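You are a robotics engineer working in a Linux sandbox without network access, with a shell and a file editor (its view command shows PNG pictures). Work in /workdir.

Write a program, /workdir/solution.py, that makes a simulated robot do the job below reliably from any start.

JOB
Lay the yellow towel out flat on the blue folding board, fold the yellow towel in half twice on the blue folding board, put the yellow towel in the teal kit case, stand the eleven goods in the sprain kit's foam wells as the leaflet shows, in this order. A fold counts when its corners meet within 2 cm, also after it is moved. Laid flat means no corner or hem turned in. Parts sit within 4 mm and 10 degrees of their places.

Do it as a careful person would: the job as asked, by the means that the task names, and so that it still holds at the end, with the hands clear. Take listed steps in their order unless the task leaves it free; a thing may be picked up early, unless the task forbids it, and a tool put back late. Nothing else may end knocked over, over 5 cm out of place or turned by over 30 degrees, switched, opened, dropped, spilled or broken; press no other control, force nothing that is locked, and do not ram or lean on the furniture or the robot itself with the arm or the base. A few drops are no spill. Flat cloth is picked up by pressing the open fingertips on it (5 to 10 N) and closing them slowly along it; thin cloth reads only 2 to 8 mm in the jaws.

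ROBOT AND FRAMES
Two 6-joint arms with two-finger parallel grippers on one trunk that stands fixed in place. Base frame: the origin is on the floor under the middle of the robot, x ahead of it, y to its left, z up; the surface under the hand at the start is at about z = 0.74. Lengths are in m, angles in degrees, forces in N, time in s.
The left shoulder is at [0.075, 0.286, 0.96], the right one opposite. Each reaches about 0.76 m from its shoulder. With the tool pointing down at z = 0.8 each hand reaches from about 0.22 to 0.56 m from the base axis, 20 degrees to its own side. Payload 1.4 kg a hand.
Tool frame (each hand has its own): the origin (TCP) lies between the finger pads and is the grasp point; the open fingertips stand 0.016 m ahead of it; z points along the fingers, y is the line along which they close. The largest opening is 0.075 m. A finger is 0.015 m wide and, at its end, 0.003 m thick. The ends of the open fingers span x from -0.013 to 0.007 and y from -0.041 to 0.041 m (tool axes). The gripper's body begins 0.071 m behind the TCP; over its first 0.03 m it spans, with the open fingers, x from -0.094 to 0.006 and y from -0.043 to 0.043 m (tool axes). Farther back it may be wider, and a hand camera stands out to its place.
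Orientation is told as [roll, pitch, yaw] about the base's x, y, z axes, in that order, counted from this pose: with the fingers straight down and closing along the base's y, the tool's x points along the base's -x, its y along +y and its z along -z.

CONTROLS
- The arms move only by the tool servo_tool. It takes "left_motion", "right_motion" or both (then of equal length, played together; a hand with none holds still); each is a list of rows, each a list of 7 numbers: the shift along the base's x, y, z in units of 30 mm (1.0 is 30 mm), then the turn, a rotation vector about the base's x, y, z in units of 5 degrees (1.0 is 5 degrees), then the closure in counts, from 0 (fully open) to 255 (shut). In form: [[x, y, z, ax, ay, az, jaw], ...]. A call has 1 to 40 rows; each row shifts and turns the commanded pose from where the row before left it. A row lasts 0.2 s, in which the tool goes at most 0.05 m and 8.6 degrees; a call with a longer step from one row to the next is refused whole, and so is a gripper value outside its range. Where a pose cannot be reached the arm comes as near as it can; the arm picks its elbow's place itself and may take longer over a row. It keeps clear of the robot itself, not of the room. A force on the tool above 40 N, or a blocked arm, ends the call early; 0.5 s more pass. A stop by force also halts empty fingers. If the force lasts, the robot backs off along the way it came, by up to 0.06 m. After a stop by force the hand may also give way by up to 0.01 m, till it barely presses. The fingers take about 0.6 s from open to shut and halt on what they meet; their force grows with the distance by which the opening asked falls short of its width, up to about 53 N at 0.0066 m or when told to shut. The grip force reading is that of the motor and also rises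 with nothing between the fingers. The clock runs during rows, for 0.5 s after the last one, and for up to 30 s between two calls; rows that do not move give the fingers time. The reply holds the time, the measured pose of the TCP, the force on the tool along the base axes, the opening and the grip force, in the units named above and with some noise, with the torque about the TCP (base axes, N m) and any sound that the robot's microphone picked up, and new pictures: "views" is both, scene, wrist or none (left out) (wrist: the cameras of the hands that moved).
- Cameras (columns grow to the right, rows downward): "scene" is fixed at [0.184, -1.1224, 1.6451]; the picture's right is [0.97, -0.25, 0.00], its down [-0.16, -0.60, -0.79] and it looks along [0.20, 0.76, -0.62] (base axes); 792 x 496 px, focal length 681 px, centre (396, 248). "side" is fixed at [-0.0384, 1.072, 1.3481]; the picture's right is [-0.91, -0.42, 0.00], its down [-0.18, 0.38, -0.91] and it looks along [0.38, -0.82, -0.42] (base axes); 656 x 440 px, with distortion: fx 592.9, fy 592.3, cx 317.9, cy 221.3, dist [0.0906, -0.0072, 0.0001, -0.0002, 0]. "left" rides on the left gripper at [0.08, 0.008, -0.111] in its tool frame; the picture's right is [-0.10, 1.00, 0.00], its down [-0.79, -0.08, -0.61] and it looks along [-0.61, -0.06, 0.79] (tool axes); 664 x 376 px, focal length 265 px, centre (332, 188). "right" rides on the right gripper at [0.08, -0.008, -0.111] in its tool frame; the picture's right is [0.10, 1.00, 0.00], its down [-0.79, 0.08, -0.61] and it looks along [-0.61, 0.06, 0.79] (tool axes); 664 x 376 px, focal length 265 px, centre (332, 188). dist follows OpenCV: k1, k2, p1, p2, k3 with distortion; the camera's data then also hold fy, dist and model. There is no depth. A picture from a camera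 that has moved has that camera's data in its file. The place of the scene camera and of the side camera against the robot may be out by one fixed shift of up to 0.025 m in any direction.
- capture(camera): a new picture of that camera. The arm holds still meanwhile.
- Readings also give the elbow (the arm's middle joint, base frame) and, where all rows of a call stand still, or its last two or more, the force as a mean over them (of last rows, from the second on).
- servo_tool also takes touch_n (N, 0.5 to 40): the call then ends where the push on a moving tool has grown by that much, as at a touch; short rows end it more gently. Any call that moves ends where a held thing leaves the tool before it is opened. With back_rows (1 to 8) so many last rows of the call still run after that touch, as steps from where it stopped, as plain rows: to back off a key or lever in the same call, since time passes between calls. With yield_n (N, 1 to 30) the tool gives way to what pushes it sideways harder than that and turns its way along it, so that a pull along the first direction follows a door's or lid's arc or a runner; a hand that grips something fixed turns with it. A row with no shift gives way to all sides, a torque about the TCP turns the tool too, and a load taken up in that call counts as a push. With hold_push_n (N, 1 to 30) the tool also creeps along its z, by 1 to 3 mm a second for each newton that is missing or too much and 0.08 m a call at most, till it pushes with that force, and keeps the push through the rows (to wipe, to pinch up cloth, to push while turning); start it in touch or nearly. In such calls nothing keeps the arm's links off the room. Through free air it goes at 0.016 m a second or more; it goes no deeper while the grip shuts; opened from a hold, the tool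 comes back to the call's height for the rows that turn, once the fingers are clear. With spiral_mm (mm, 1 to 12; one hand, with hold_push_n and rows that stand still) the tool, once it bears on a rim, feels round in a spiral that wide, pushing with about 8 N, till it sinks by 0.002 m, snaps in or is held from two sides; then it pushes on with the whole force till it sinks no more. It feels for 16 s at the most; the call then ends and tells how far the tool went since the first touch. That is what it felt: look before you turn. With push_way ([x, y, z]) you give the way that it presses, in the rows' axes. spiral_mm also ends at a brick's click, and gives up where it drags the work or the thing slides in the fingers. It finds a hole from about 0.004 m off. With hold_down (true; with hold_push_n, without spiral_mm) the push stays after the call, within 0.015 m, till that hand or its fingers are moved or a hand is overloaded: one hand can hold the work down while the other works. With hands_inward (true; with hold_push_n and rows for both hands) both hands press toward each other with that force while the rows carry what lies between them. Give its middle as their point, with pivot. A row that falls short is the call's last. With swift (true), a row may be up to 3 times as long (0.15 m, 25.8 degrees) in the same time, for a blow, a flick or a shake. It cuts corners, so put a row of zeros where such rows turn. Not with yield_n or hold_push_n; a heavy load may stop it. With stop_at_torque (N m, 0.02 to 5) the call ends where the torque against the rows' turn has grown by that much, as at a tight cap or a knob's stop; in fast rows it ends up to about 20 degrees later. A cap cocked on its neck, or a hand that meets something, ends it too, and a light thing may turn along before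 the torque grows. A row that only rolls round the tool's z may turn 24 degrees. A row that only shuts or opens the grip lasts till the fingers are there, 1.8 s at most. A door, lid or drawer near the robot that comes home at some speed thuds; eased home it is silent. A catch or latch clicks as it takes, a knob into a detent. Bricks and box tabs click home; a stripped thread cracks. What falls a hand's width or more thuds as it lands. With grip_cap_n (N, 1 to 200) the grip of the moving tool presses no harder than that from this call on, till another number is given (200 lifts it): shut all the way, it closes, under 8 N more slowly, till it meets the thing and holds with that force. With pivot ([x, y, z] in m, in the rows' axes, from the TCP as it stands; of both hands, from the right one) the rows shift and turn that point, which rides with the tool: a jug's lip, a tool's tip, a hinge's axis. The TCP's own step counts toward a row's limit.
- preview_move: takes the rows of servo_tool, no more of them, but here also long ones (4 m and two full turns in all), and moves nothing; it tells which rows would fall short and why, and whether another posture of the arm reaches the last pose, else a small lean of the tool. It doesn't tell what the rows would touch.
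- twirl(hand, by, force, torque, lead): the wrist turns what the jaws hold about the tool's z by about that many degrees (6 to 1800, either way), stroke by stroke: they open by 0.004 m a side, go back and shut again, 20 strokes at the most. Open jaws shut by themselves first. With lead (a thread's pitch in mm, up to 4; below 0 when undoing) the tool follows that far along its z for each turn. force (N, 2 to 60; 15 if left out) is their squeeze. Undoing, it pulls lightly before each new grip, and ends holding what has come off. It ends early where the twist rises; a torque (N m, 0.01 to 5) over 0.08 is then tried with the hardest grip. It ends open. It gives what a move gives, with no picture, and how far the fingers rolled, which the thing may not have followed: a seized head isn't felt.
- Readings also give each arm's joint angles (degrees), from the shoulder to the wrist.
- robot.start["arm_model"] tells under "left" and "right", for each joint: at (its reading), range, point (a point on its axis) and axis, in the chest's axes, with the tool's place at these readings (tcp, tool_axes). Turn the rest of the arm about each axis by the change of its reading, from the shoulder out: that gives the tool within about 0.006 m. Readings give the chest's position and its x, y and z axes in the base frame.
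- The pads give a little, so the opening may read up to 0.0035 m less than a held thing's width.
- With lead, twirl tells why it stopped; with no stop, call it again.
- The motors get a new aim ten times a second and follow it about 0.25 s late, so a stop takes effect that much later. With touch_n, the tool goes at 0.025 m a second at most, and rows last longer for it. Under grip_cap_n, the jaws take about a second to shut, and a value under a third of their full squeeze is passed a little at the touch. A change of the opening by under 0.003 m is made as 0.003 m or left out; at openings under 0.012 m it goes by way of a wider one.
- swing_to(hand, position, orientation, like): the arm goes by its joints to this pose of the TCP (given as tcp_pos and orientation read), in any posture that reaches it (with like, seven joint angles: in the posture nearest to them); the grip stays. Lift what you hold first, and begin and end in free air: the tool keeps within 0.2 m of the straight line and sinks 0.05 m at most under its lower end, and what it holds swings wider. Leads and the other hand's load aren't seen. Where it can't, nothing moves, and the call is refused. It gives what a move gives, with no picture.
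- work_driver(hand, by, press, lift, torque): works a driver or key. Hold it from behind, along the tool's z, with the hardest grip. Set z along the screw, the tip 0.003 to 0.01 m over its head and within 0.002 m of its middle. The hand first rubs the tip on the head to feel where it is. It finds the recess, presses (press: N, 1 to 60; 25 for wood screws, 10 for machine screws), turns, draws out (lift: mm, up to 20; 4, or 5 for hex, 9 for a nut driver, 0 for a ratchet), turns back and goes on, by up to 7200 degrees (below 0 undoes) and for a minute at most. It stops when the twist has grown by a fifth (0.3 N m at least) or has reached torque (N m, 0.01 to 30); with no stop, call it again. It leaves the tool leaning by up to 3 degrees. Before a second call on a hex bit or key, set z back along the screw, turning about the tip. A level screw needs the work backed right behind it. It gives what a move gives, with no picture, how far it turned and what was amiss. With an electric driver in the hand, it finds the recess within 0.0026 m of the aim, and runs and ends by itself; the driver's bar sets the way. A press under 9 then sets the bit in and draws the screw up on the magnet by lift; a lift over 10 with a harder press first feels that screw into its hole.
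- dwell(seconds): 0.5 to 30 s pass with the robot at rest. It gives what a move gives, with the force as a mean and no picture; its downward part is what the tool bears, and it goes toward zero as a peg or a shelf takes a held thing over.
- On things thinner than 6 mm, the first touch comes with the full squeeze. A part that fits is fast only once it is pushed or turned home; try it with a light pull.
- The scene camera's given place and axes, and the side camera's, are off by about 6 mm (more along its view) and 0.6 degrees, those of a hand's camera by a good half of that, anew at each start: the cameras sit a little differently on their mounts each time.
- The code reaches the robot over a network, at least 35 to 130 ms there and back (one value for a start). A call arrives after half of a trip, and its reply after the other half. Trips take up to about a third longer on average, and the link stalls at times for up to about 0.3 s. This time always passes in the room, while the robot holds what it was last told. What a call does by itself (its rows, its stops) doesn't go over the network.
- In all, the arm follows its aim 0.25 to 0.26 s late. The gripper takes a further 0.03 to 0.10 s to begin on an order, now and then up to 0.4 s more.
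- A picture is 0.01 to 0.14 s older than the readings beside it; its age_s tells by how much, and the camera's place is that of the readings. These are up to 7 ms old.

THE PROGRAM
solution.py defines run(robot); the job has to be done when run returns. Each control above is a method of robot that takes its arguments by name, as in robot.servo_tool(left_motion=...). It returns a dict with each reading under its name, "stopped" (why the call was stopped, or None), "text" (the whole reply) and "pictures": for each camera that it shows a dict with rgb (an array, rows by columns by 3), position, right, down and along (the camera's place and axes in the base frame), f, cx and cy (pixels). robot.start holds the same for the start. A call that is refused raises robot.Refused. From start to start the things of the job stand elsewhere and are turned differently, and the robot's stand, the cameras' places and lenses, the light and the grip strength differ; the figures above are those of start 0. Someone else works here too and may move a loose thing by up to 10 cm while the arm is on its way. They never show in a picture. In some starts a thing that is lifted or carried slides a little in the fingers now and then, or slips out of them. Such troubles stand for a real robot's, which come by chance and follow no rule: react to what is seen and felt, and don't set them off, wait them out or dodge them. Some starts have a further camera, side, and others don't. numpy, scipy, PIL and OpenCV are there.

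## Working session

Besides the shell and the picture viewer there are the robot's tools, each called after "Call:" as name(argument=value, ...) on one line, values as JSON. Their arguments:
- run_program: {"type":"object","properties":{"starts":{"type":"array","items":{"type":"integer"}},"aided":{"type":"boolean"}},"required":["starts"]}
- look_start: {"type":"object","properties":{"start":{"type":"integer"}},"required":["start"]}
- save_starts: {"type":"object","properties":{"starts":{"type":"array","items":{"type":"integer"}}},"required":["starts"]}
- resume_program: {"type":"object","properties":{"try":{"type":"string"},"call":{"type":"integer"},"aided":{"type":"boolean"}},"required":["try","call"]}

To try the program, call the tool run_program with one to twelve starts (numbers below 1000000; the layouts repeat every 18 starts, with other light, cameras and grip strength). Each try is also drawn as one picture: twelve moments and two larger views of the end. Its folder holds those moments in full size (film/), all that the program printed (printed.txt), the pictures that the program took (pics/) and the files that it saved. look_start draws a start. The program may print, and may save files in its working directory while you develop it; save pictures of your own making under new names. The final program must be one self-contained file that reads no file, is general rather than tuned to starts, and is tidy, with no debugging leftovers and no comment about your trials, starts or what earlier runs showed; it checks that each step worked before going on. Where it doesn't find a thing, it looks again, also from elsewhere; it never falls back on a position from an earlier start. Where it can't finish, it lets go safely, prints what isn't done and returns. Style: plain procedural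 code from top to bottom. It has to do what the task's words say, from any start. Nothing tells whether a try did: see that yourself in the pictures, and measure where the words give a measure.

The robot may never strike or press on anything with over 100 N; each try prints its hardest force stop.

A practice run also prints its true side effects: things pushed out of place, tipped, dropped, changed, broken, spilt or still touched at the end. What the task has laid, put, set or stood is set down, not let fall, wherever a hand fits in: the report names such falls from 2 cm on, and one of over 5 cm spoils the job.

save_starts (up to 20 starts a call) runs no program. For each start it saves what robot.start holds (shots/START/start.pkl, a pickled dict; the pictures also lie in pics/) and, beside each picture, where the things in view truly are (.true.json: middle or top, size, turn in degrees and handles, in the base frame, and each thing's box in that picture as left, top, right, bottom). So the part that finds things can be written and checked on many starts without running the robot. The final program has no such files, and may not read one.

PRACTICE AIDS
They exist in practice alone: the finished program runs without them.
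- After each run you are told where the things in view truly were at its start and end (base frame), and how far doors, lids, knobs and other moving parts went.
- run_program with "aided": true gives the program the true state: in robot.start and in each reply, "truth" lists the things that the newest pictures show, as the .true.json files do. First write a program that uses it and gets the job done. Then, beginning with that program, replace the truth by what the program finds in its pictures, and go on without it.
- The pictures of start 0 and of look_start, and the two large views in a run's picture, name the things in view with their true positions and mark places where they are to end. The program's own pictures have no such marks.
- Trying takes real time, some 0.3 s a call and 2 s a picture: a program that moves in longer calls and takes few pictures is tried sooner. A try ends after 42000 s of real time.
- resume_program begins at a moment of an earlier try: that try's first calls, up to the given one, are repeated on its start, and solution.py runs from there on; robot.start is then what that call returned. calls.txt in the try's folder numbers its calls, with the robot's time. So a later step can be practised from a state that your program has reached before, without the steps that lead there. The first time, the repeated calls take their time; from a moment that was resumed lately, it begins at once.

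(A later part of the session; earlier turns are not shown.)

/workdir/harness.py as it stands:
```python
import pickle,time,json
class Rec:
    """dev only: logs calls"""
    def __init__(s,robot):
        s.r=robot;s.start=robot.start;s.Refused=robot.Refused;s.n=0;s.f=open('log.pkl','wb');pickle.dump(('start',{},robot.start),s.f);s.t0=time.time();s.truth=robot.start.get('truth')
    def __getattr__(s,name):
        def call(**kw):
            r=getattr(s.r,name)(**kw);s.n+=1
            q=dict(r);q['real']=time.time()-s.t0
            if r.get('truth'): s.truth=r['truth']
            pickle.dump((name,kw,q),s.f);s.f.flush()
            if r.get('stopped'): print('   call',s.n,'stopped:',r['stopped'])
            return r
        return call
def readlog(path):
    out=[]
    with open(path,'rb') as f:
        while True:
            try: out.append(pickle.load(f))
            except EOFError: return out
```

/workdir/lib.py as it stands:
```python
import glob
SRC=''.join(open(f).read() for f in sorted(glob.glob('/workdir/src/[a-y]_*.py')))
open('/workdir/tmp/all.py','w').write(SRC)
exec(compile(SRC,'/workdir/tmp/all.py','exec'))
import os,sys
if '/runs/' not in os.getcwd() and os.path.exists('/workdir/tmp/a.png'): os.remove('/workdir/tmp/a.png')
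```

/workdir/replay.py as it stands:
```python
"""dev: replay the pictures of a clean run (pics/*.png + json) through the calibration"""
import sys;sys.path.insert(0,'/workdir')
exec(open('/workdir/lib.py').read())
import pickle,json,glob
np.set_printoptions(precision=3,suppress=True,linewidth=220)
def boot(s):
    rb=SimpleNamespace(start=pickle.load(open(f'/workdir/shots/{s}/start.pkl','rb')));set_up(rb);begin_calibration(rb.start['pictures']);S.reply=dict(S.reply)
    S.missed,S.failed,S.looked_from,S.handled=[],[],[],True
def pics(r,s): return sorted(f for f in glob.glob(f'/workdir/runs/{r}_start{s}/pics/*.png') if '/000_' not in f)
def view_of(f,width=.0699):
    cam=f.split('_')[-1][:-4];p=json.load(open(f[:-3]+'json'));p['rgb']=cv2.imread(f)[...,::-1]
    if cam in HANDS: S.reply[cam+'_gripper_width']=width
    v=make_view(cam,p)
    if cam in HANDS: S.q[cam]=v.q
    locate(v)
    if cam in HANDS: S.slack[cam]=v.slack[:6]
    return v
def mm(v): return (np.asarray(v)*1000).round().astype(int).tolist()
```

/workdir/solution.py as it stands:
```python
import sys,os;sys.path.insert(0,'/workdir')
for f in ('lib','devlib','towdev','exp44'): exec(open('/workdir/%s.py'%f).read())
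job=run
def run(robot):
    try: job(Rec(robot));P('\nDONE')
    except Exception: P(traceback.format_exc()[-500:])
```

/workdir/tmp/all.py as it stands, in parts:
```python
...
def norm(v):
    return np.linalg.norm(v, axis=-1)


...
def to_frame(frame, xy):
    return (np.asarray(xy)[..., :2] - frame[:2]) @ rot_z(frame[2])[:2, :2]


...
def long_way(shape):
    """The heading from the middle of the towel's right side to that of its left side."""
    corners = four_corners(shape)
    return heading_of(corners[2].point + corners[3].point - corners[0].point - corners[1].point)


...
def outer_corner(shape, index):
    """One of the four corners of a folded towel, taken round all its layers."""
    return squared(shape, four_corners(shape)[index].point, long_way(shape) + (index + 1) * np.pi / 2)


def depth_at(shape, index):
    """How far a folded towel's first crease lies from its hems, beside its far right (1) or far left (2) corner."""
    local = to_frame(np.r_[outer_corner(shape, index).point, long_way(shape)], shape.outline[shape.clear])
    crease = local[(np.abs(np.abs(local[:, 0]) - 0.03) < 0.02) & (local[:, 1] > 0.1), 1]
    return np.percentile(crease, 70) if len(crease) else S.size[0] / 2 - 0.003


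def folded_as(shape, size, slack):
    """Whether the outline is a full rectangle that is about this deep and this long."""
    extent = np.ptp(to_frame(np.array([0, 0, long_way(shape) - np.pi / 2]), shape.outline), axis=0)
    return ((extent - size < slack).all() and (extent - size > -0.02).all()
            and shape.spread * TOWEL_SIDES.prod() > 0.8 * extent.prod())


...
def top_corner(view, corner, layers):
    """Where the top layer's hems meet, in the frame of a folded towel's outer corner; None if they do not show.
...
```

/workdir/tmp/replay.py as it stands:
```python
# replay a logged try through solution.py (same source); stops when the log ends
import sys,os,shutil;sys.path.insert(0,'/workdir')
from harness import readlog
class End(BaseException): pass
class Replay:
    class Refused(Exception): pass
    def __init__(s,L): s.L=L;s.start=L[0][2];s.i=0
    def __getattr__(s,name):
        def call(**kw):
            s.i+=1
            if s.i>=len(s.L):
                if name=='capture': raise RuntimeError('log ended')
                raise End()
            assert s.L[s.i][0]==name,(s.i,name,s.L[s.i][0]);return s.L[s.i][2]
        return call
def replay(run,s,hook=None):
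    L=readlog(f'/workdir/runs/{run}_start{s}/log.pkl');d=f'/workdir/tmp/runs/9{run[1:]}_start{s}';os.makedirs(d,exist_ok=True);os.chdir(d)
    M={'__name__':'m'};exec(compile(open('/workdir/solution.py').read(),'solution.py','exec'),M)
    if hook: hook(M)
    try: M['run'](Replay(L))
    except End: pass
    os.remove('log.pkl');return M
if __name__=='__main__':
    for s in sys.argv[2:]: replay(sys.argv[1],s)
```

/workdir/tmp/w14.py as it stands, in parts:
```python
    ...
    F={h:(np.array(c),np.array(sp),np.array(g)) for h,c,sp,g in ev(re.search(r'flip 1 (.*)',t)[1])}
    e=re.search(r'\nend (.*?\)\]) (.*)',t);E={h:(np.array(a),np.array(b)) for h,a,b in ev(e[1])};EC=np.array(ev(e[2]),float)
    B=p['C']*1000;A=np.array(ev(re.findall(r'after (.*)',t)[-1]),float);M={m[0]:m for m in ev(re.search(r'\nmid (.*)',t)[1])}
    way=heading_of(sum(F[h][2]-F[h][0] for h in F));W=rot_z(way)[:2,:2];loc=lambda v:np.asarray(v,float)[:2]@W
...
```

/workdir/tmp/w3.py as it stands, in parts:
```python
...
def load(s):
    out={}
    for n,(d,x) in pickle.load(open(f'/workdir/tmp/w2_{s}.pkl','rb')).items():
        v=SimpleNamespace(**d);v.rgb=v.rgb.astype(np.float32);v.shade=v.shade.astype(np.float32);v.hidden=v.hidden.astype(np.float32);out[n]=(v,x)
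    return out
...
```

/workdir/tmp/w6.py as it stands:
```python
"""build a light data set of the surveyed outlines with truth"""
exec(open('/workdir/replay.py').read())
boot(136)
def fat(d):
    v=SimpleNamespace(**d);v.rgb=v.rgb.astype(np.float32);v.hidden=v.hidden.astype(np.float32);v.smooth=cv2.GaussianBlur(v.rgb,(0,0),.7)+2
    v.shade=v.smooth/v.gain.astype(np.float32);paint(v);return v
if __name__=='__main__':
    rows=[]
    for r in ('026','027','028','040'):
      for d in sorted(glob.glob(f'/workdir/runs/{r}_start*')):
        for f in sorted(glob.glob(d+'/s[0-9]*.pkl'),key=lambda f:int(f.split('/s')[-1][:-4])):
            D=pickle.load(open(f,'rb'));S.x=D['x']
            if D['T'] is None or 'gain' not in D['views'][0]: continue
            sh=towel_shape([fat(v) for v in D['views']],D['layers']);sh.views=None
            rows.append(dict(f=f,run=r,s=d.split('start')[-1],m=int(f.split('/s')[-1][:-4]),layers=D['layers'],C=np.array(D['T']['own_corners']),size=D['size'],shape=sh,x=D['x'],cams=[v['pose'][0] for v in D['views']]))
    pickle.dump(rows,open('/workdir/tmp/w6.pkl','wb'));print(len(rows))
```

```bash
cd /workdir; cat > tmp/x1.py <<'EOF'
import re,glob,sys,numpy as np,pickle
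ev=eval;rows=[]
for run in sys.argv[1:]:
 for d in sorted(glob.glob(f'/workdir/runs/{run}_start*')):
  t=open(d+'/dev.txt').read();blocks=re.split(r'\n(?=\[(?:L1|L2|L4|bay) )',t);cur=None
  for b in blocks:
    k=b[1:4].strip()
    if k=='L1': cur=None;continue
    m=re.match(r'\[\w+ m(\d+) .*?\] \[[^\]]*\] (\[\[.*\]\]) \[(.*)\]',b)
    if not m: continue
    C=np.array(ev(m[2]),float)
    tops=re.findall(r'top h(\d+) (None|\[[^\]]*\]) true (\d+) (.*)',b)
    if k=='L2':
        o=np.argsort(C[:,1]);R=o[:2][np.argsort(C[o[:2],2])];L=o[2:][np.argsort(C[o[2:],2])]
        sd=re.search(r'strip depths (\S+) (\S+)',b)
        cur=dict(s=d[-3:],m=int(m[1]),idx=[L[0],L[1],R[1],R[0]],C2=C,g1=[float(x) for x in re.findall(r'gap (\S+)',b)],strip=sd and (float(sd[1]),float(sd[2])));rows.append(cur);continue
    if cur is None: continue
    lo=re.search(r'lowest (\d) (\[.*?\]) cov (None|\[.*?\]) depths (\S+) (\S+) lag (\S+)',b);g=re.search(r'gap (\S+)',b)
    e=dict(m=int(m[1]),C=C[cur['idx']],true=np.linalg.norm(C[:,None,:2]-C[:,:2],axis=2).max(),rect=sorted(map(float,m[3].split())))
    if lo:
        h=[x for x in tops if x[1]!='None'][0];D=pickle.load(open(d+'/h%02d.pkl'%int(h[0]),'rb'));Ct=np.array(D['T']['own_corners'])[cur['idx']];a=D['axis'];W=np.array([[np.cos(a),-np.sin(a)],[np.sin(a),np.cos(a)]])
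        e.update(h=int(h[0]),top=D['top']*1000,T=(Ct[:,:2]-D['point'])@W*1000,z=Ct[:,2]*1000-746,low=np.array(ev(lo[2])),cov=ev(lo[3]),d2=float(lo[4]),d4=float(lo[5]),lag=float(lo[6]),gap=float(g[1]))
    cur.setdefault(k,e)
pickle.dump(rows,open('/workdir/tmp/x1.pkl','wb'))
f=lambda a:'('+','.join('%3d'%round(x) for x in np.ravel(a))+')'
for r in rows:
    if 'L4' not in r: continue
    s='%s %2d'%(r['s'],r['m'])
    for k in('L4','bay'):
        e=r.get(k)
        if e and 'T' in e: T=e['T']-e['T'].max(0);s+=' | est %4.1f true %4.1f%s top%s low%s T%s'%(e['gap'],e['true'],'*' if e['true']>20 else ' ',f(e['top']),f(e['low']),f(T))
        elif e: s+=' | true %4.1f'%e['true']
    print(s)
EOF
python3 tmp/x1.py 045
```

```text
220  8 | est 13.6 true 20.6* top(  1, -8) low(-12, -6) T(  0,-13,-16,  0, -5, -7, -5, -9) | est 18.9 true 19.8  top( -1, -7) low(-19, -2) T(  0,-12,-16,  0, -7, -1, -5, -7)
220 17 | est 15.0 true 22.4* top(-12, -9) low( -8, -9) T( -8,-21, -2,-14,  0,  0,-10,-10) | est 11.4 true 19.7  top( -3,-11) low( -4, -2) T( -8,-18, -3,-15,  0,  0, -3,-12)
220 24 | est 21.2 true 24.1* top( -7,-20) low( -9, -7) T( -5, -9, -8,  0,  0, -1, -4,-24) | est 17.3 true 19.9  top( -3,-17) low( -9, -2) T( -8, -2, -8,  0,  0,  0, -1,-19)
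220 49 | est 24.2 true 21.6* top(-15,-19) low( -6,-12) T( -1,-13,  0, -5, -3,  0,-14,-19) | est 18.4 true 19.2  top(-12,-14) low( -8, -2) T( -5, -8,  0, -4, -3,  0,-14,-16)
220 55 | true 21.2
221  6 | est 18.0 true 19.3  top(-10,-15) low( -3, -7) T( -1,-10, -1,  0,  0, -1, -7,-18) | est 14.3 true 17.0  top( -3,-14) low(  0, -2) T(  0, -5, -1, -1, -1,  0, -2,-17)
221 22 | est 16.0 true 16.0  top(  0,-15) low( -4,-16) T(  0,-15, -2, -8, -1,  0, -1,-16) | est 12.2 true 13.2  top(  0,-11) low( -8, -2) T(  0, -7,  0, -4, -3,  0, -1,-13)
221 36 | est 15.9 true 15.8  top(-13, -8) low( -6,-15) T(  0,-15, -4, -6,  0,  0,-12,-10) | est 12.6 true 13.0  top( -4,-12) low( -2, -2) T( -5,-12, -4,-11,  0,  0, -4,-12)
221 45 | est 23.3 true 18.7  top(-12,-20) low(-10, -9) T(  0,-11, -6, -3, -7,  0,-12,-18) | est 11.7 true 13.0  top( -4,-11) low( -6, -2) T(  0, -7, -4, -4, -6,  0, -7,-13)
221 53 | est 13.2 true 14.9  top( -2,-13) low( -4,-12) T( -1,-12, -1, -7,  0,  0, -3,-14) | est 10.4 true 13.6  top( -1,-10) low( -8, -2) T( -8,-11, -7,-10,  0,  0,  0,-10)
222  7 | est 17.0 true 17.8  top(-11,-13) low(-10,  2) T( -4, -8,  0,  0,-10, -4,-13,-12) | est 13.5 true 17.0  top(-10, -9) low(-13, -2) T( -4, -8,  0,  0,-11, -3,-13,-10)
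222 14 | est 22.6 true 16.3  top(  1,-15) low(-14,-18) T( -4,-16, -7,-10, -3,  0,  0,-16) | est 19.8 true 15.7  top(  0, -7) low(-19, -2) T(-10,-15,-10,-13, -4,  0,  0,-11)
222 23 | est 14.0 true 15.0  top(  0,-14) low( -4, -4) T( -5,-10,  0,  0, -3, -1,  0,-15) | est 49.2 true 36.9* top(-30,-39) low(-39, -2) T( -2,  0,  0,-15, -2,-19,  0,-37)
222 34 | est 16.7 true 13.6  top(  1,-14) low( -8,-15) T(  0,-13, -6, -5, -3,  0, -3,-13) | est 15.6 true 10.0  top( -1,-10) low(-14, -2) T( -1, -7, -4, -7,  0,  0, -2,-10)
222 42 | est 15.0 true 21.5* top( -1,-15) low( -9,-12) T( -1,-20,  0, -9,-10,  0, -8,-16) | est 15.7 true 17.7  top(  0,-12) low(-12, -2) T( -2, -9,  0, -7, -9,  0, -4,-17)
222 55 | est 23.2 true 21.4* top(-10,-15) low( -4,-23) T(  0,-21, -3,-15, -5,  0,-13,-17) | est  9.0 true 21.4* top(  0, -9) low(  0, -2) T(  0,-21, -3,-18, -4,  0, -7,-12)
223 18 | est 18.2 true 23.0* top( -3,-18) low( -6, -5) T( -8, -6, -3,  0,  0, -9, -1,-23) | est 22.0 true 26.0* top(  0,-22) low( -8, -2) T( -9,  0, -3, -2, -1, -9,  0,-24)
223 25 | est 12.5 true 17.5  top( -6,-11) low( -7, -6) T( -3,-13, -8,  0,  0,-16,-10,-17) | est 22.0 true 19.1  top(-11,-19) low(-17, -2) T( -4,-11, -7,  0,  0,-15,-10,-19)
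223 35 | est 20.5 true 16.1  top(-15,-14) low( -9, -8) T(  0,-13, -5, -4, -6,  0,-15,-14) | est 15.3 true 13.3  top( -8,-13) low( -6, -2) T(  0, -8, -3, -6, -6,  0,-10,-13)
223 44 | est 17.9 true 20.0* top( -5,-10) low( -4,-18) T(  0,-20,  0,-11, -1,  0, -7,-10) | est 11.4 true 15.0  top( -3,-11) low( -6, -2) T( -1,-15, -1,-12,  0,  0, -3, -9)
223 50 | est  6.3 true 13.0  top( -6, -2) low( -5, -4) T( -2,-13, -3,  0,  0, -2, -8, -4) | est  9.6 true 11.0  top( -6, -6) low( -9, -2) T( -2,-11, -2,  0,  0, -1, -5, -6)
224  6 | est 23.0 true 20.2* top( -1,-23) low( -8, -4) T(  0, -8, -6,  0, -7, -5, -3,-20) | est 18.2 true 18.8  top(  0,-16) low(-12, -2) T( -6, -3, -9,  0, -8, -2,  0,-16)
224 33 | est 21.5 true 20.6* top(-10,-19) low( -5,-11) T( -2, -7,  0,  0, -2, -8, -8,-19) | est 23.1 true 23.0* top( -2,-23) low( -1, -2) T( -3, -6,  0,  0,  0,-10, -2,-23)
224 39 | est 13.9 true 12.0  top( -7,-12) low( -6, -6) T(  0, -6, -4, -1, -7,  0, -8,-12) | est 14.3 true 15.1  top( -3,-14) low( -7, -2) T(  0,  0, -3, -4, -5, -3, -3,-15)
224 46 | est 18.2 true 18.4  top( -3,-18) low( -1, -6) T(  0, -8,  0,  0, -1, -2, -4,-18) | est 13.6 true 13.6  top( -4,-13) low( -7, -2) T(  0, -6, -2,  0, -2, -1, -6,-13)
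224 53 | est 14.0 true 16.3  top(  0,-14) low( -9,-10) T(  0,-11, -4, -5, -3,  0,  0,-16) | est 17.7 true 13.0  top( -4,-12) low(-18, -2) T(  0, -2, -6, -1, -5,  0, -6,-13)
225 13 | true 21.9
225 26 | est 14.0 true 16.5  top(  0,-14) low( -9, -9) T( -9, -8, -7,  0,  0,  0, -1,-15) | est 15.3 true 12.8  top(  0,-10) low(-13, -2) T(-10, -2, -4, -2,  0,  0,  0,-10)
225 36 | est 15.2 true 13.9  top(  0, -8) low( -5,-14) T(  0,-13, -4, -5,  0,  0, -6,-12) | est 13.9 true 14.3  top( -4,-10) low(-14, -2) T( -3,  0, -3, -1,  0,  0, -6,-13)
225 43 | est 14.0 true 14.0  top(  0,-12) low(-10,-10) T(  0, -9, -3, -3, -1,  0, -1,-14) | est 17.1 true 12.6  top( -1,-11) low(-16, -2) T( -5, -1, -6, -2, -4,  0,  0,-12)
225 50 | est 16.0 true 20.2* top( -1,-16) low(  0,-12) T(  0,-17, -6, -5,-11,  0,-12,-18) | est 16.0 true 16.0  top(  0,-16) low( -4, -2) T(  0,-10, -5, -2, -7,  0, -5,-16)
225 56 | est 17.0 true 19.1  top(  0,-17) low( -7,-15) T(  0,-15, -7, -5, -3,  0, -6,-19) | est 17.3 true 20.1* top( -1,-15) low(-12, -2) T(-10, -3,-11, -2, -4,  0,  0,-19)
226  5 | est 11.0 true 13.4  top( -1,-11) low( -3, -9) T(  0,-13, -1, -2, -1,  0, -4,-13) | est 10.6 true 11.0  top( -2,-10) low( -9, -2) T(  0,  0, -2, -3,  0, -1, -1,-11)
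226 14 | est 17.1 true 19.0  top( -2,-17) low(  0, -9) T(  0,-10, -1, -2, -1,  0, -7,-18) | est 15.0 true 14.6  top( -1,-15) low( -4, -2) T( -7, -1, -2, -2,  0,  0,  0,-14)
226 22 | est 18.0 true 20.2* top(  0,-18) low( -4,-12) T(  0,-14, -1, -4,  0,  0, -4,-20) | est 19.0 true 16.3  top(  0,-19) low( -8, -2) T( -1, -5, -2, -2,  0,  0, -2,-16)
226 28 | est 16.4 true 18.0  top(  1,-16) low( -5,-16) T(  0,-18, -2, -8, -2,  0, -2,-17) | est 14.7 true 13.3  top( -1,-12) low(-12, -2) T( -5,-10, -4,-12,  0,  0, -1,-13)
226 34 | est 15.0 true 17.7  top(  0,-15) low( -2,-11) T( -4,-17,  0, -8, -8,  0, -3,-17) | est 16.0 true 17.7  top( -1,-16) low( -8, -2) T( -7,-13, -1, -9, -7,  0,  0,-16)
226 42 | est 14.4 true 22.0* top( -1, -7) low( -4,-14) T(  0,-22,  0,-13, -4,  0, -2, -9) | est 11.6 true 15.5  top( -1,-11) low( -8, -2) T( -3,-15, -3,-14, -6,  0,  0,-11)
226 49 | est 13.8 true 13.6  top(  0, -8) low(-12, -1) T( -1,-10, -8,  0, -6, -1,  0,-11) | est 23.0 true 20.6* top( -1,-18) low(-18, -2) T( -7,  0,-11, -4, -8, -7,  0,-19)
227  6 | est 12.3 true 14.3  top(  0,-10) low(-10, -7) T( -3,-10, -7,  0,  0, -2, -3,-14) | est 17.0 true 10.8  top( -2, -8) low(-17, -2) T( -2, -4, -7,  0,  0, -1, -2,-10)
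227 13 | est 15.7 true 17.0  top( -7,-14) low(-10, -8) T( -3, -4, -5,  0,  0, -4, -5,-17) | est 13.2 true 14.6  top( -1,-13) low( -8, -2) T( -4, -3, -5,  0,  0, -2, -1,-14)
227 34 | est 10.0 true 14.0  top(  0,-10) low( -6, -6) T(  0,-10, -4,  0, -2, -3, -3,-14) | est 14.8 true 13.6  top( -1,-12) low(-12, -2) T(  0, -3, -5,  0, -2, -1, -2,-13)
227 48 | est 12.0 true 15.6  top( -8, -9) low( -6, -6) T(-10, -8, -4,  0,  0, -2,-12,-12) | est 13.0 true 12.0  top( -7,-11) low(-10, -2) T(-10, -5, -5,  0,  0, -2, -9,-10)
227 54 | est 14.9 true 17.5  top(-11, -1) low(-14, -5) T( -2, -7, -9,  0, -9, -3,  0,-15) | est 10.9 true 17.0  top( -1,-10) low( -8, -2) T( -5, -3,-13,  0,-11, -1,  0,-11)
228 18 | est 20.8 true 18.2  top(-12,-17) low( -6,-12) T(  0,-13, -7, -1,-12,  0,-13,-18) | est 13.3 true 15.1  top( -3,-13) low( -1, -2) T(  0, -8, -6, -2, -9,  0, -5,-15)
228 35 | est 19.4 true 22.2* top( -4,-19) low( -9,-10) T( -1, -9, -2, -3,  0,  0, -2,-22) | est 16.0 true 17.1  top( -2,-15) low(-11, -2) T( -3, -2, -3, -1,  0,  0,  0,-17)
228 41 | est 13.2 true 18.4  top( -2,-13) low(  0, -8) T(  0,-11, -2, -2, -6,  0,-14,-16) | est 18.4 true 18.0  top( -9,-16) low(-12, -2) T(  0, -5,  0,  0, -1,  0, -9,-16)
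228 48 | est 10.9 true 10.8  top( -6, -9) low( -9, -6) T(  0, -9, -6,  0,  0, -3, -5,-10) | est 11.9 true 11.0  top( -4,-11) low(-12, -2) T( -1, -5, -7,  0,  0, -2, -6,-11)
228 55 | est 12.3 true 13.0  top( -1,-12) low( -7,-10) T(  0,-10, -3, -4, -6,  0, -6,-13) | est 19.2 true 21.1* top(  1,-18) low(-10, -2) T( -4,  0, -2, -7, -5, -4,  0,-21)
229 13 | est 10.2 true 11.2  top( -2,-10) low( -3, -8) T(  0, -9, -5,  0, -5, -3,-10,-10) | est  9.5 true 11.0  top( -3, -9) low( -8, -2) T(  0, -6, -4,  0, -3, -3, -5,-11)
229 20 | est 11.0 true 16.1  top(  1,-11) low( -6, -7) T(  0,-10, -3,  0,  0, -3, -5,-16) | est 16.1 true 17.3  top( -1,-13) low(-13, -2) T(  0, -6, -3,  0, -2, -1, -2,-17)
229 26 | true 26.6
229 32 | est 14.3 true 11.2  top(  0, -9) low(-10,-10) T(  0, -8, -6,  0, -2,  0, -2,-10) | est 16.7 true 11.4  top( -1,-10) low(-16, -2) T(  0,  0, -6, -1, -2, -3, -1,-11)
229 43 | est 12.2 true 17.2  top( -2,-12) low(  0,-12) T(  0,-15, -1, -7, -9,  0,-11,-13) | est  8.1 true 13.3  top( -1, -8) low( -4, -2) T( -1,-11,  0, -8, -6,  0, -4,-13)
229 54 | est 15.4 true 16.2  top( -3,-14) low(  0,-15) T(  0,-15, -2, -5, -5,  0, -7,-11) | est 13.0 true 15.2  top(  0,-13) low( -2, -2) T(  0,-15, -3,-10, -2,  0,  0,-11)
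230 14 | est 13.9 true 15.8  top( -5,-13) low( -5,-10) T( -6,-15,  0,-11, -1,  0, -7,-14) | est 14.3 true 20.2* top( -3,-14) low( -7, -2) T( -7,-19,  0,-13,  0,  0, -3,-14)
230 29 | est 11.2 true 14.3  top( -1, -2) low( -9, -6) T(  0,-13, -7,  0,  0, -2, -4, -4) | est 14.9 true 11.7  top( -2, -5) low(-15, -2) T( -5,-10,-11,  0,  0, -3, -4, -7)
230 37 | est 13.0 true 12.5  top( -5, -9) low( -3,-13) T(  0, -9, -2, -2, -2,  0, -8,-11) | est 10.4 true 11.2  top( -3,-10) low( -5, -2) T(  0, -4, -3, -3, -3,  0, -7,-11)
230 43 | est 13.1 true 19.2  top( -1,-11) low( -9, -9) T(  0,-14,-16, -3, -7,  0, -8,-11) | est 15.7 true 21.1* top( -3, -9) low(-16, -2) T(  0,  0,-21, -4, -8, -3, -6,-13)
230 49 | est  7.6 true 10.6  top( -3, -7) low( -4, -2) T(  0,-10, -1,  0, -3,  0, -9, -7) | est 12.2 true 13.5  top( -7,-10) low(-12, -2) T(  0, -3, -1,  0, -2, -2, -9,-11)
230 55 | est 11.0 true 14.1  top( -2, -6) low( -4,-10) T(  0,-14, -5, -1, -2,  0, -8, -7) | est 12.2 true 15.7  top( -5,-10) low(-12, -2) T( -1,  0, -5, -8,  0, -8, -6,-15)
231 10 | est 10.0 true 15.5  top( -3, -3) low( -3,  7) T(  0,-15, -5,  0, -8, -3,-12, -6) | est 10.8 true 10.6  top( -6, -9) low(-10, -2) T(  0, -1, -4,  0, -7, -1, -7, -9)
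231 21 | est 18.0 true 21.6* top(-10,-15) low( -6, -7) T( -9,-11, -5,  0,  0, -1,-13,-19) | est 16.2 true 16.2  top( -6,-15) low( -7, -2) T(-14, -3, -4,  0,  0,  0, -6,-15)
231 28 | est 11.4 true 14.1  top(-11, -3) low( -5, -6) T( -2,-13, -2, -1,  0,  0,-13, -4) | est  9.1 true 10.8  top( -9, -1) low( -8, -2) T( -6, -9, -2, -2,  0,  0,-10, -1)
231 34 | est 10.4 true 15.3  top( -3, -8) low( -8, -7) T(  0,-12, -9,  0, -1, -3, -7, -7) | est 11.1 true 11.7  top( -1, -8) low(-10, -2) T( -3,-10, -8,  0,  0, -1, -1, -8)
231 46 | est 18.0 true 18.2  top(  1,-18) low( -8, -8) T(  0, -8, -4,  0, -6, -5, -3,-18) | est 22.5 true 21.0* top(  0,-20) low(-14, -2) T( -3, -7, -7,  0, -6, -5,  0,-20)
231 52 | est 10.3 true 14.9  top(  0, -9) low( -6, -9) T( -7,-13, -6, -1,  0,  0,-10,-11) | est 41.0 true 29.0* top(-30,-28) low(-40, -2) T( -8,  0, -8,-15,  0,-15, -7,-29)
```

```bash
cd /workdir; sed -e "s/('026','027','028','040')/('045',)/; s#tmp/w6.pkl#tmp/x6.pkl#" tmp/w6.py > tmp/x6.py; sed -i "s/D=pickle.load(open(f,'rb'));S.x=D\['x'\]/D=pickle.load(open(f,'rb'));S.x=D['x']\n            if D['layers']==1 and D['T'] and D['T']['lies_open']<.97: continue/" tmp/x6.py; time python3 tmp/x6.py
cat > tmp/x2.py <<'EOF'
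exec(open('/workdir/replay.py').read())
boot(136)
rows=pickle.load(open('/workdir/tmp/x1.pkl','rb'));SH={(r['s'],r['m']):r for r in pickle.load(open('/workdir/tmp/x6.pkl','rb'))}
def length_at(shape,lo,hi):
    c=outer_corner(shape,2);local=to_frame(np.r_[c.point,c.axis],shape.outline[shape.clear])
    y=-local[(local[:,0]<-lo)&(local[:,0]>-hi)&(local[:,1]<-.1),1]
    return np.percentile(y,70)*1000 if len(y) else np.nan
for r in rows:
    s=SH[r['s'],r['m']];S.x=s['x'];sh=s['shape'];r['size']=s['size']*1000
    r['striplen']=np.ptp(to_frame(np.array([0,0,long_way(sh)]),sh.outline)[:,0])*1000
    r['farlen']=norm(outer_corner(sh,1).point-outer_corner(sh,2).point)*1000
    for k in('L4','bay'):
        if k in r:
            s=SH[r['s'],r[k]['m']];S.x=s['x'];sh=s['shape'];e=r[k]
            e['len']=[length_at(sh,.01,.05),length_at(sh,.05,.09),length_at(sh,.09,.13)];e['ext']=np.ptp(to_frame(np.array([0,0,long_way(sh)]),sh.outline)[:,0])*1000
            c=outer_corner(sh,2);e['area']=sh.spread
pickle.dump(rows,open('/workdir/tmp/x2.pkl','wb'))
EOF
python3 tmp/x2.py
cat > tmp/x3.py <<'EOF'
import pickle,numpy as np
np.set_printoptions(precision=2,suppress=True,linewidth=200)
rows=[r for r in pickle.load(open('/workdir/tmp/x2.pkl','rb')) if 'T' in r.get('L4',{}) and 'T' in r.get('bay',{})]
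def fit(name,y,**X):
    A=np.c_[np.ones(len(y)),np.array(list(X.values())).T];m=np.isfinite(A).all(1)&np.isfinite(y);A=A[m];y=np.array(y)[m];w=np.ones(len(y))
    for _ in range(8): b=np.linalg.lstsq(A*w[:,None],y*w,rcond=None)[0];e=y-A@b;w=1/np.sqrt(1+(e/6)**2)
    H=A@np.linalg.pinv(A);print('%-8s n%d sd %.1f -> %.1f (loo %.1f, mad %.1f) %.1f '%(name,len(y),y.std(),e.std(),(e/(1-np.diag(H))).std(),1.48*np.median(abs(e)),b[0])+' '.join('%+.2f %s'%x for x in zip(b[1:],X)))
g=lambda f:np.array([f(r) for r in rows],float)
A=g(lambda r:r['L4']['T']);B=g(lambda r:r['bay']['T']);An=A-A.max(1)[:,None];Bn=B-B.max(1)[:,None]
cov=g(lambda r:r['L4']['cov']);tA=g(lambda r:r['L4']['top']);tB=g(lambda r:r['bay']['top']);half=g(lambda r:r['size'][1]/2)
LA=g(lambda r:r['L4']['len'])-half[:,None];LB=g(lambda r:r['bay']['len'])-half[:,None];eA=g(lambda r:r['L4']['ext'])-half;eB=g(lambda r:r['bay']['ext'])-half
dA=g(lambda r:r['L4']['d2']-r['L4']['d4']);dB=g(lambda r:r['bay']['d2']-r['bay']['d4']);sl=g(lambda r:r['striplen'])-2*half;fl=g(lambda r:r['farlen'])-2*half
if __name__=='__main__':
    print('outer err',A.max(1).mean(0),A.max(1).std(0),B.max(1).mean(0),B.max(1).std(0));print('top err',np.median(tA-An[:,3],0),(tA-An[:,3]).std(0),np.median(tB-Bn[:,3],0),(tB-Bn[:,3]).std(0))
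    print('len',np.nanmean(LA,0),np.nanstd(LA,0),np.isnan(LA).sum(0),eA.mean(),np.nanmean(LB,0),np.nanstd(LB,0),np.isnan(LB).sum(0))
    y=An[:,0,1]
    fit('L0y',y,cov=cov[:,1]);fit('L0y',y,len=LA[:,0]);fit('L0y',y,len=LA[:,1]);fit('L0y',y,ext=eA);fit('L0y',y,cov=cov[:,1],len=LA[:,0]);fit('L0y',y,cov=cov[:,1],ext=eA);fit('L0y',y,cov=cov[:,1],len=LA[:,0],fl=fl);fit('L0y',y,cov=cov[:,1],len=LA[:,0],sl=sl,half=half,top=tA[:,1])
    y=An[:,:2,0].min(1)
    fit('Lx',y,cov=cov[:,0]);fit('Lx',y,d=dA);fit('Lx',y,cov=cov[:,0],d=dA)
    y=Bn[:,0,1]
    fit('bayL0y',y,cov=cov[:,1]);fit('bayL0y',y,len=LB[:,0]);fit('bayL0y',y,ext=eB);fit('bayL0y',y,lenA=LA[:,0]);fit('bayL0y',y,cov=cov[:,1],lenA=LA[:,0],len=LB[:,0],top=tB[:,1]);fit('bayL0y',y,true=An[:,0,1]);fit('bayL0y',y,cov=cov[:,1],lenA=LA[:,0])
    y=Bn[:,:2,0].min(1)
    fit('bayLx',y,true=An[:,:2,0].min(1));fit('bayLx',y,low=g(lambda r:r['bay']['low'][0]));fit('bayLx',y,lowA=g(lambda r:r['L4']['low'][0]));fit('bayLx',y,d=dB);fit('bayLx',y,cov=cov[:,0],d=dA,dB=dB,tA=tA[:,0],tB=tB[:,0])
EOF
python3 tmp/x3.py
```

```text
314
outer err [2.17 0.47] [3.08 1.35] [ 0.71 -0.19] [1.69 1.54]
top err [2.66 1.41] [3.73 2.33] [0.25 0.97] [5.1  1.69]
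len [ 0.95 -0.64 -1.89] [3.42 3.61 3.57] [0 0 0] 2.8120757953229423 [-3.62 -5.09 -6.19] [3.92 3.47 3.65] [0 0 0]
L0y      n64 sd 3.9 -> 3.3 (loo 3.5, mad 2.8) -7.4 +0.49 cov
L0y      n64 sd 3.9 -> 2.9 (loo 3.0, mad 1.9) -11.3 -0.76 len
L0y      n64 sd 3.9 -> 3.0 (loo 3.2, mad 2.4) -12.5 -0.71 len
L0y      n64 sd 3.9 -> 3.1 (loo 3.2, mad 2.2) -10.3 -0.67 ext
L0y      n64 sd 3.9 -> 2.7 (loo 2.9, mad 2.1) -8.6 +0.31 cov -0.59 len
L0y      n64 sd 3.9 -> 2.8 (loo 3.0, mad 2.2) -7.4 +0.36 cov -0.47 ext
L0y      n64 sd 3.9 -> 2.7 (loo 3.1, mad 2.1) -7.5 +0.38 cov -0.55 len -0.10 fl
L0y      n64 sd 3.9 -> 2.3 (loo 2.7, mad 1.5) -7.3 +0.39 cov -0.61 len -0.12 sl -0.02 half -0.25 top
Lx       n64 sd 3.3 -> 2.9 (loo 3.0, mad 2.7) -2.1 +0.38 cov
Lx       n64 sd 3.3 -> 2.8 (loo 2.9, mad 2.3) -3.8 +0.43 d
Lx       n64 sd 3.3 -> 2.7 (loo 2.9, mad 2.7) -2.8 +0.19 cov +0.31 d
bayL0y   n64 sd 5.3 -> 4.8 (loo 4.9, mad 5.4) -1.3 +0.52 cov
bayL0y   n64 sd 5.3 -> 4.4 (loo 4.9, mad 3.9) -10.1 -1.01 len
bayL0y   n64 sd 5.3 -> 4.9 (loo 5.4, mad 4.5) -7.2 -0.91 ext
bayL0y   n64 sd 5.3 -> 4.3 (loo 4.4, mad 4.2) -5.3 -0.88 lenA
bayL0y   n64 sd 5.3 -> 2.8 (loo 3.0, mad 3.3) -13.1 +0.16 cov -0.48 lenA -0.74 len -0.45 top
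bayL0y   n64 sd 5.3 -> 3.9 (loo 4.0, mad 3.8) 4.9 +0.96 true
bayL0y   n64 sd 5.3 -> 4.1 (loo 4.3, mad 3.9) -3.8 +0.18 cov -0.80 lenA
bayLx    n64 sd 3.9 -> 2.0 (loo 2.1, mad 2.0) -0.9 +0.99 true
bayLx    n64 sd 3.9 -> 3.8 (loo 3.9, mad 3.6) -3.9 +0.14 low
bayLx    n64 sd 3.9 -> 3.2 (loo 3.3, mad 2.9) -1.6 +0.61 lowA
bayLx    n64 sd 3.9 -> 3.1 (loo 3.2, mad 3.0) -5.0 +0.49 d
bayLx    n64 sd 3.9 -> 3.0 (loo 3.3, mad 2.7) -4.1 +0.10 cov +0.18 d +0.36 dB -0.03 tA +0.06 tB
real	0m31.934s
user	0m30.754s
sys	0m2.959s
```

```bash
cd /workdir; cat > tmp/x4.py <<'EOF'
"""all cycles of the aided runs with close looks: features by the present code + truth"""
exec(open('/workdir/tmp/w6.py').read().split("if __name__")[0])
import re
SH={(r['run'],r['s'],r['m']):r for f in('w6','x6') for r in pickle.load(open(f'/workdir/tmp/{f}.pkl','rb'))}
def reach(shape,axis,lo,hi):
    c=outer_corner(shape,2);local=to_frame(np.r_[c.point,c.axis],shape.outline[shape.clear])
    y=-local[(local[:,1-axis]<-lo)&(local[:,1-axis]>-hi)&(local[:,axis]<-.1),axis]
    return np.percentile(y,70)*1000 if len(y) else np.nan
rows=[]
for run in('027','028','040','045'):
 for d in sorted(glob.glob(f'/workdir/runs/{run}_start*')):
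  t=open(d+'/dev.txt').read();cur=None;s=d.split('start')[-1]
  for b in re.split(r'\n(?=\[(?:L1|L2|L4|bay) )',t):
    k=b[1:4].strip();m=re.match(r'\[\w+ m(\d+) ',b)
    if k=='L1': cur=None;continue
    if not m or (run,s,int(m[1])) not in SH: continue
    R=SH[run,s,int(m[1])];sh=R['shape'];S.x=R['x'];C=R['C'];layers=R['layers']
    if k=='L2':
        o=np.argsort(C[:,1]);Rr=o[:2][np.argsort(C[o[:2],2])];L=o[2:][np.argsort(C[o[2:],2])]
        if cur is not None and 'g1' in cur and not re.search('top h',b): old=cur
        else: old=None
        cur=dict(run=run,s=s,m=int(m[1]),idx=[L[0],L[1],Rr[1],Rr[0]],size=R['size']*1000,depth=[depth_at(sh,i)*1000 for i in(1,2)],C2=C);rows.append(cur)
        cur['g1']=[float(x) for x in re.findall(r'gap (\S+)',b)];cur['tops1']=[(int(a),None if x=='None' else np.array(x[1:-1].split(),float)) for a,x in re.findall(r'top h(\d+) (None|\[[^\]]*\])',b)]
        e=re.search(r'\nend (.*?\)\]) ',b)
        if e: cur['goal']=np.array(eval(e[1].replace('array',''))[0][2])/1000
        continue
    if cur is None or k in cur: continue
    e=dict(true=norm(C[:,None,:2]-C[:,:2]).max()*1000,m=int(m[1]),shape_ok=bool(folded_as(sh,R['size']/2,.022)),depth=[reach(sh,0,a,a+.04) for a in(.01,.05,.09)],len=[reach(sh,1,a,a+.04) for a in(.01,.05,.09)]);cur[k]=e
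    for h in re.findall(r'top h(\d+) ',b):
        D=pickle.load(open(d+'/h%02d.pkl'%int(h),'rb'))
        if D['layers']!=4 or 'gain' not in D['view']: continue
        S.x=D['x'];c=SimpleNamespace(point=D['point'],axis=D['axis']);top=top_corner(fat(D['view']),c,4)
        if top is None: continue
        fr=np.r_[c.point,c.axis];Ct=np.array(D['T']['own_corners'])[cur['idx']]
        e.update(h=d+'/h%02d.pkl'%int(h),top=top*1000,T=to_frame(fr,Ct)*1000,z=Ct[:,2]*1000-746,moved=to_frame(fr,outer_corner(sh,2).point)*1000)
        if k=='L4' and 'goal' in cur: e['cov']=to_frame(fr,cur['goal'])*1000+[-2,-9]
        break
pickle.dump(rows,open('/workdir/tmp/x4.pkl','wb'))
for run in('027','028','040','045'): print(run,[sum('T' in r.get(k,{}) for r in rows if r['run']==run) for k in('L4','bay')])
EOF
time python3 tmp/x4.py
```

```text
027 [24, 18]
028 [17, 12]
040 [18, 14]
045 [64, 64]
real	2m12.379s
user	2m12.251s
sys	0m0.166s
```

```bash
cd /workdir; cat > tmp/x5.py <<'EOF'
import pickle,numpy as np
np.set_printoptions(precision=2,suppress=True,linewidth=200)
ALL=pickle.load(open('/workdir/tmp/x4.pkl','rb'))
def fit(name,y,**X):
    A=np.c_[np.ones(len(y)),np.array(list(X.values())).T];m=np.isfinite(A).all(1)&np.isfinite(y);A=A[m];y=np.array(y)[m];w=np.ones(len(y))
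    for _ in range(8): b=np.linalg.lstsq(A*w[:,None],y*w,rcond=None)[0];e=y-A@b;w=1/np.sqrt(1+(e/6)**2)
    H=A@np.linalg.pinv(A);print('%-8s n%d sd %.1f -> %.1f (loo %.1f, mad %.1f) %.1f '%(name,len(y),y.std(),e.std(),(e/(1-np.diag(H))).std(),1.48*np.median(abs(e)),b[0])+' '.join('%+.2f %s'%x for x in zip(b[1:],X)))
nm=lambda v:np.linalg.norm(v,axis=-1)
if __name__=='__main__':
  for k in('L4','bay'):
    rows=[r for r in ALL if 'T' in r.get(k,{}) and r[k]['shape_ok'] and nm(r[k]['top'])<24 and 'L4' in r]
    g=lambda f:np.array([f(r) for r in rows],float)
    T=g(lambda r:r[k]['T']);N=T-T.max(1)[:,None];top=g(lambda r:r[k]['top']);half=g(lambda r:r['size']/2)
    L=g(lambda r:r[k]['len'][0])-half[:,1];d=g(lambda r:r['depth'][1]-r[k]['depth'][0]);D=g(lambda r:r[k]['depth'][0])-half[:,0]
    LA=g(lambda r:r['L4']['len'][0])-half[:,1];dA=g(lambda r:r['depth'][1]-r['L4']['depth'][0]);cov=g(lambda r:r['L4'].get('cov',[np.nan]*2))
    print(k,len(rows),'mean',N.mean(0).ravel(),'sd',N.std(0).ravel())
    P={(i,j):nm(T[:,i]-T[:,j]) for i in range(4) for j in range(i)};gap=np.max(list(P.values()),0)
    print('pairs>19',{p:int((v>19).sum()) for p,v in P.items()})
    for i in range(4):
        fit('x%d'%i,N[:,i,0],top=top[:,0],d=d);
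    fit('x01',N[:,:2,0].min(1),d=d);fit('x01',N[:,:2,0].min(1),D=D);fit('x01',N[:,:2,0].min(1),d=d,D=D);fit('x01',N[:,:2,0].min(1),d=d,D=D,top=top[:,0],dA=dA,cov=cov[:,0])
    for i in range(4):
        fit('y%d'%i,N[:,i,1],top=top[:,1],L=L)
    fit('y0',N[:,0,1],L=L);fit('y0',N[:,0,1],top=top[:,1],L=L,cov=cov[:,1]);fit('y0',N[:,0,1],top=top[:,1],L=L,half=half[:,1])
    if k=='bay': fit('y0',N[:,0,1],top=top[:,1],L=L,LA=LA)
    fit('gap',gap,top=nm(top));fit('gap',gap,top=nm(top),L=L,d=d)
EOF
python3 tmp/x5.py
```

```text
L4 121 mean [ -1.98 -11.34  -3.54  -3.87  -4.42  -1.18  -7.   -14.29] sd [3.13 4.6  3.14 4.42 4.42 2.42 5.31 4.57]
pairs>19 {(1, 0): 3, (2, 0): 15, (2, 1): 1, (3, 0): 2, (3, 1): 14, (3, 2): 15}
x0       n121 sd 3.1 -> 3.1 (loo 3.2, mad 1.8) -0.9 +0.09 top +0.06 d
x1       n121 sd 3.1 -> 2.8 (loo 2.8, mad 2.4) -3.2 -0.06 top +0.37 d
x2       n121 sd 4.4 -> 4.3 (loo 4.5, mad 4.4) -3.6 +0.07 top -0.20 d
x3       n121 sd 5.3 -> 3.8 (loo 3.9, mad 3.8) -3.8 +0.81 top -0.28 d
x01      n121 sd 3.3 -> 3.1 (loo 3.2, mad 2.7) -4.0 +0.33 d
x01      n121 sd 3.3 -> 3.2 (loo 3.3, mad 2.9) -5.3 -0.30 D
x01      n121 sd 3.3 -> 3.1 (loo 3.3, mad 2.8) -4.3 +0.29 d -0.07 D
x01      n121 sd 3.3 -> 3.1 (loo 3.2, mad 2.6) -3.6 +0.10 d -0.05 D +0.02 top +0.10 dA +0.16 cov
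y0       n121 sd 4.6 -> 3.7 (loo 3.8, mad 2.7) -13.8 -0.26 top -0.89 L
y1       n121 sd 4.4 -> 3.4 (loo 3.5, mad 3.7) -2.9 -0.01 top -0.74 L
y2       n121 sd 2.4 -> 2.4 (loo 2.4, mad 1.1) -1.0 -0.00 top +0.13 L
y3       n121 sd 4.6 -> 2.1 (loo 2.2, mad 1.7) -2.1 +0.94 top +0.04 L
y0       n121 sd 4.6 -> 3.9 (loo 3.9, mad 3.1) -10.5 -0.79 L
y0       n121 sd 4.6 -> 3.5 (loo 3.6, mad 2.4) -11.3 -0.26 top -0.73 L +0.27 cov
y0       n121 sd 4.6 -> 3.6 (loo 3.8, mad 3.2) 9.7 -0.28 top -0.91 L -0.16 half
gap      n121 sd 3.5 -> 2.9 (loo 3.0, mad 2.6) 10.4 +0.47 top
gap      n121 sd 3.5 -> 2.8 (loo 3.0, mad 2.4) 10.5 +0.45 top +0.17 L -0.06 d
bay 103 mean [ -3.77  -6.16  -4.19  -4.    -3.63  -1.56  -3.71 -13.86] sd [3.92 5.2  3.73 4.42 3.67 3.01 3.77 3.81]
pairs>19 {(1, 0): 2, (2, 0): 5, (2, 1): 0, (3, 0): 7, (3, 1): 9, (3, 2): 6}
x0       n102 sd 3.9 -> 3.7 (loo 3.8, mad 3.8) -3.4 -0.07 top +0.36 d
x1       n102 sd 3.7 -> 3.3 (loo 3.4, mad 2.7) -4.2 -0.12 top +0.42 d
x2       n102 sd 3.7 -> 3.7 (loo 3.9, mad 4.4) -3.5 -0.13 top +0.07 d
x3       n102 sd 3.8 -> 2.4 (loo 2.5, mad 1.9) -0.8 +1.02 top -0.04 d
x01      n102 sd 3.9 -> 3.5 (loo 3.6, mad 3.4) -5.5 +0.43 d
x01      n102 sd 3.9 -> 3.7 (loo 3.8, mad 3.6) -7.1 -0.38 D
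x01      n102 sd 3.9 -> 3.5 (loo 3.7, mad 3.4) -5.5 +0.42 d -0.00 D
x01      n102 sd 3.9 -> 3.3 (loo 3.5, mad 3.0) -5.3 +0.07 d -0.12 D -0.07 top +0.39 dA +0.11 cov
y0       n103 sd 5.2 -> 3.9 (loo 4.1, mad 4.0) -16.5 -0.51 top -0.99 L
y1       n103 sd 4.4 -> 4.2 (loo 4.3, mad 4.5) -5.0 -0.03 top -0.30 L
y2       n103 sd 3.0 -> 2.8 (loo 2.9, mad 1.6) 1.7 +0.17 top +0.15 L
y3       n103 sd 3.8 -> 1.6 (loo 1.6, mad 1.5) -1.7 +0.93 top +0.10 L
y0       n103 sd 5.2 -> 4.3 (loo 4.5, mad 4.3) -9.2 -0.86 L
y0       n103 sd 5.2 -> 3.8 (loo 4.0, mad 3.6) -15.0 -0.53 top -0.95 L +0.18 cov
y0       n103 sd 5.2 -> 3.8 (loo 4.1, mad 3.6) 4.6 -0.52 top -1.00 L -0.15 half
y0       n103 sd 5.2 -> 3.7 (loo 4.0, mad 3.5) -14.7 -0.48 top -0.73 L -0.43 LA
gap      n103 sd 3.5 -> 2.7 (loo 2.8, mad 2.3) 6.5 +0.69 top
gap      n102 sd 3.5 -> 2.6 (loo 2.7, mad 2.3) 7.4 +0.65 top +0.08 L -0.24 d
```

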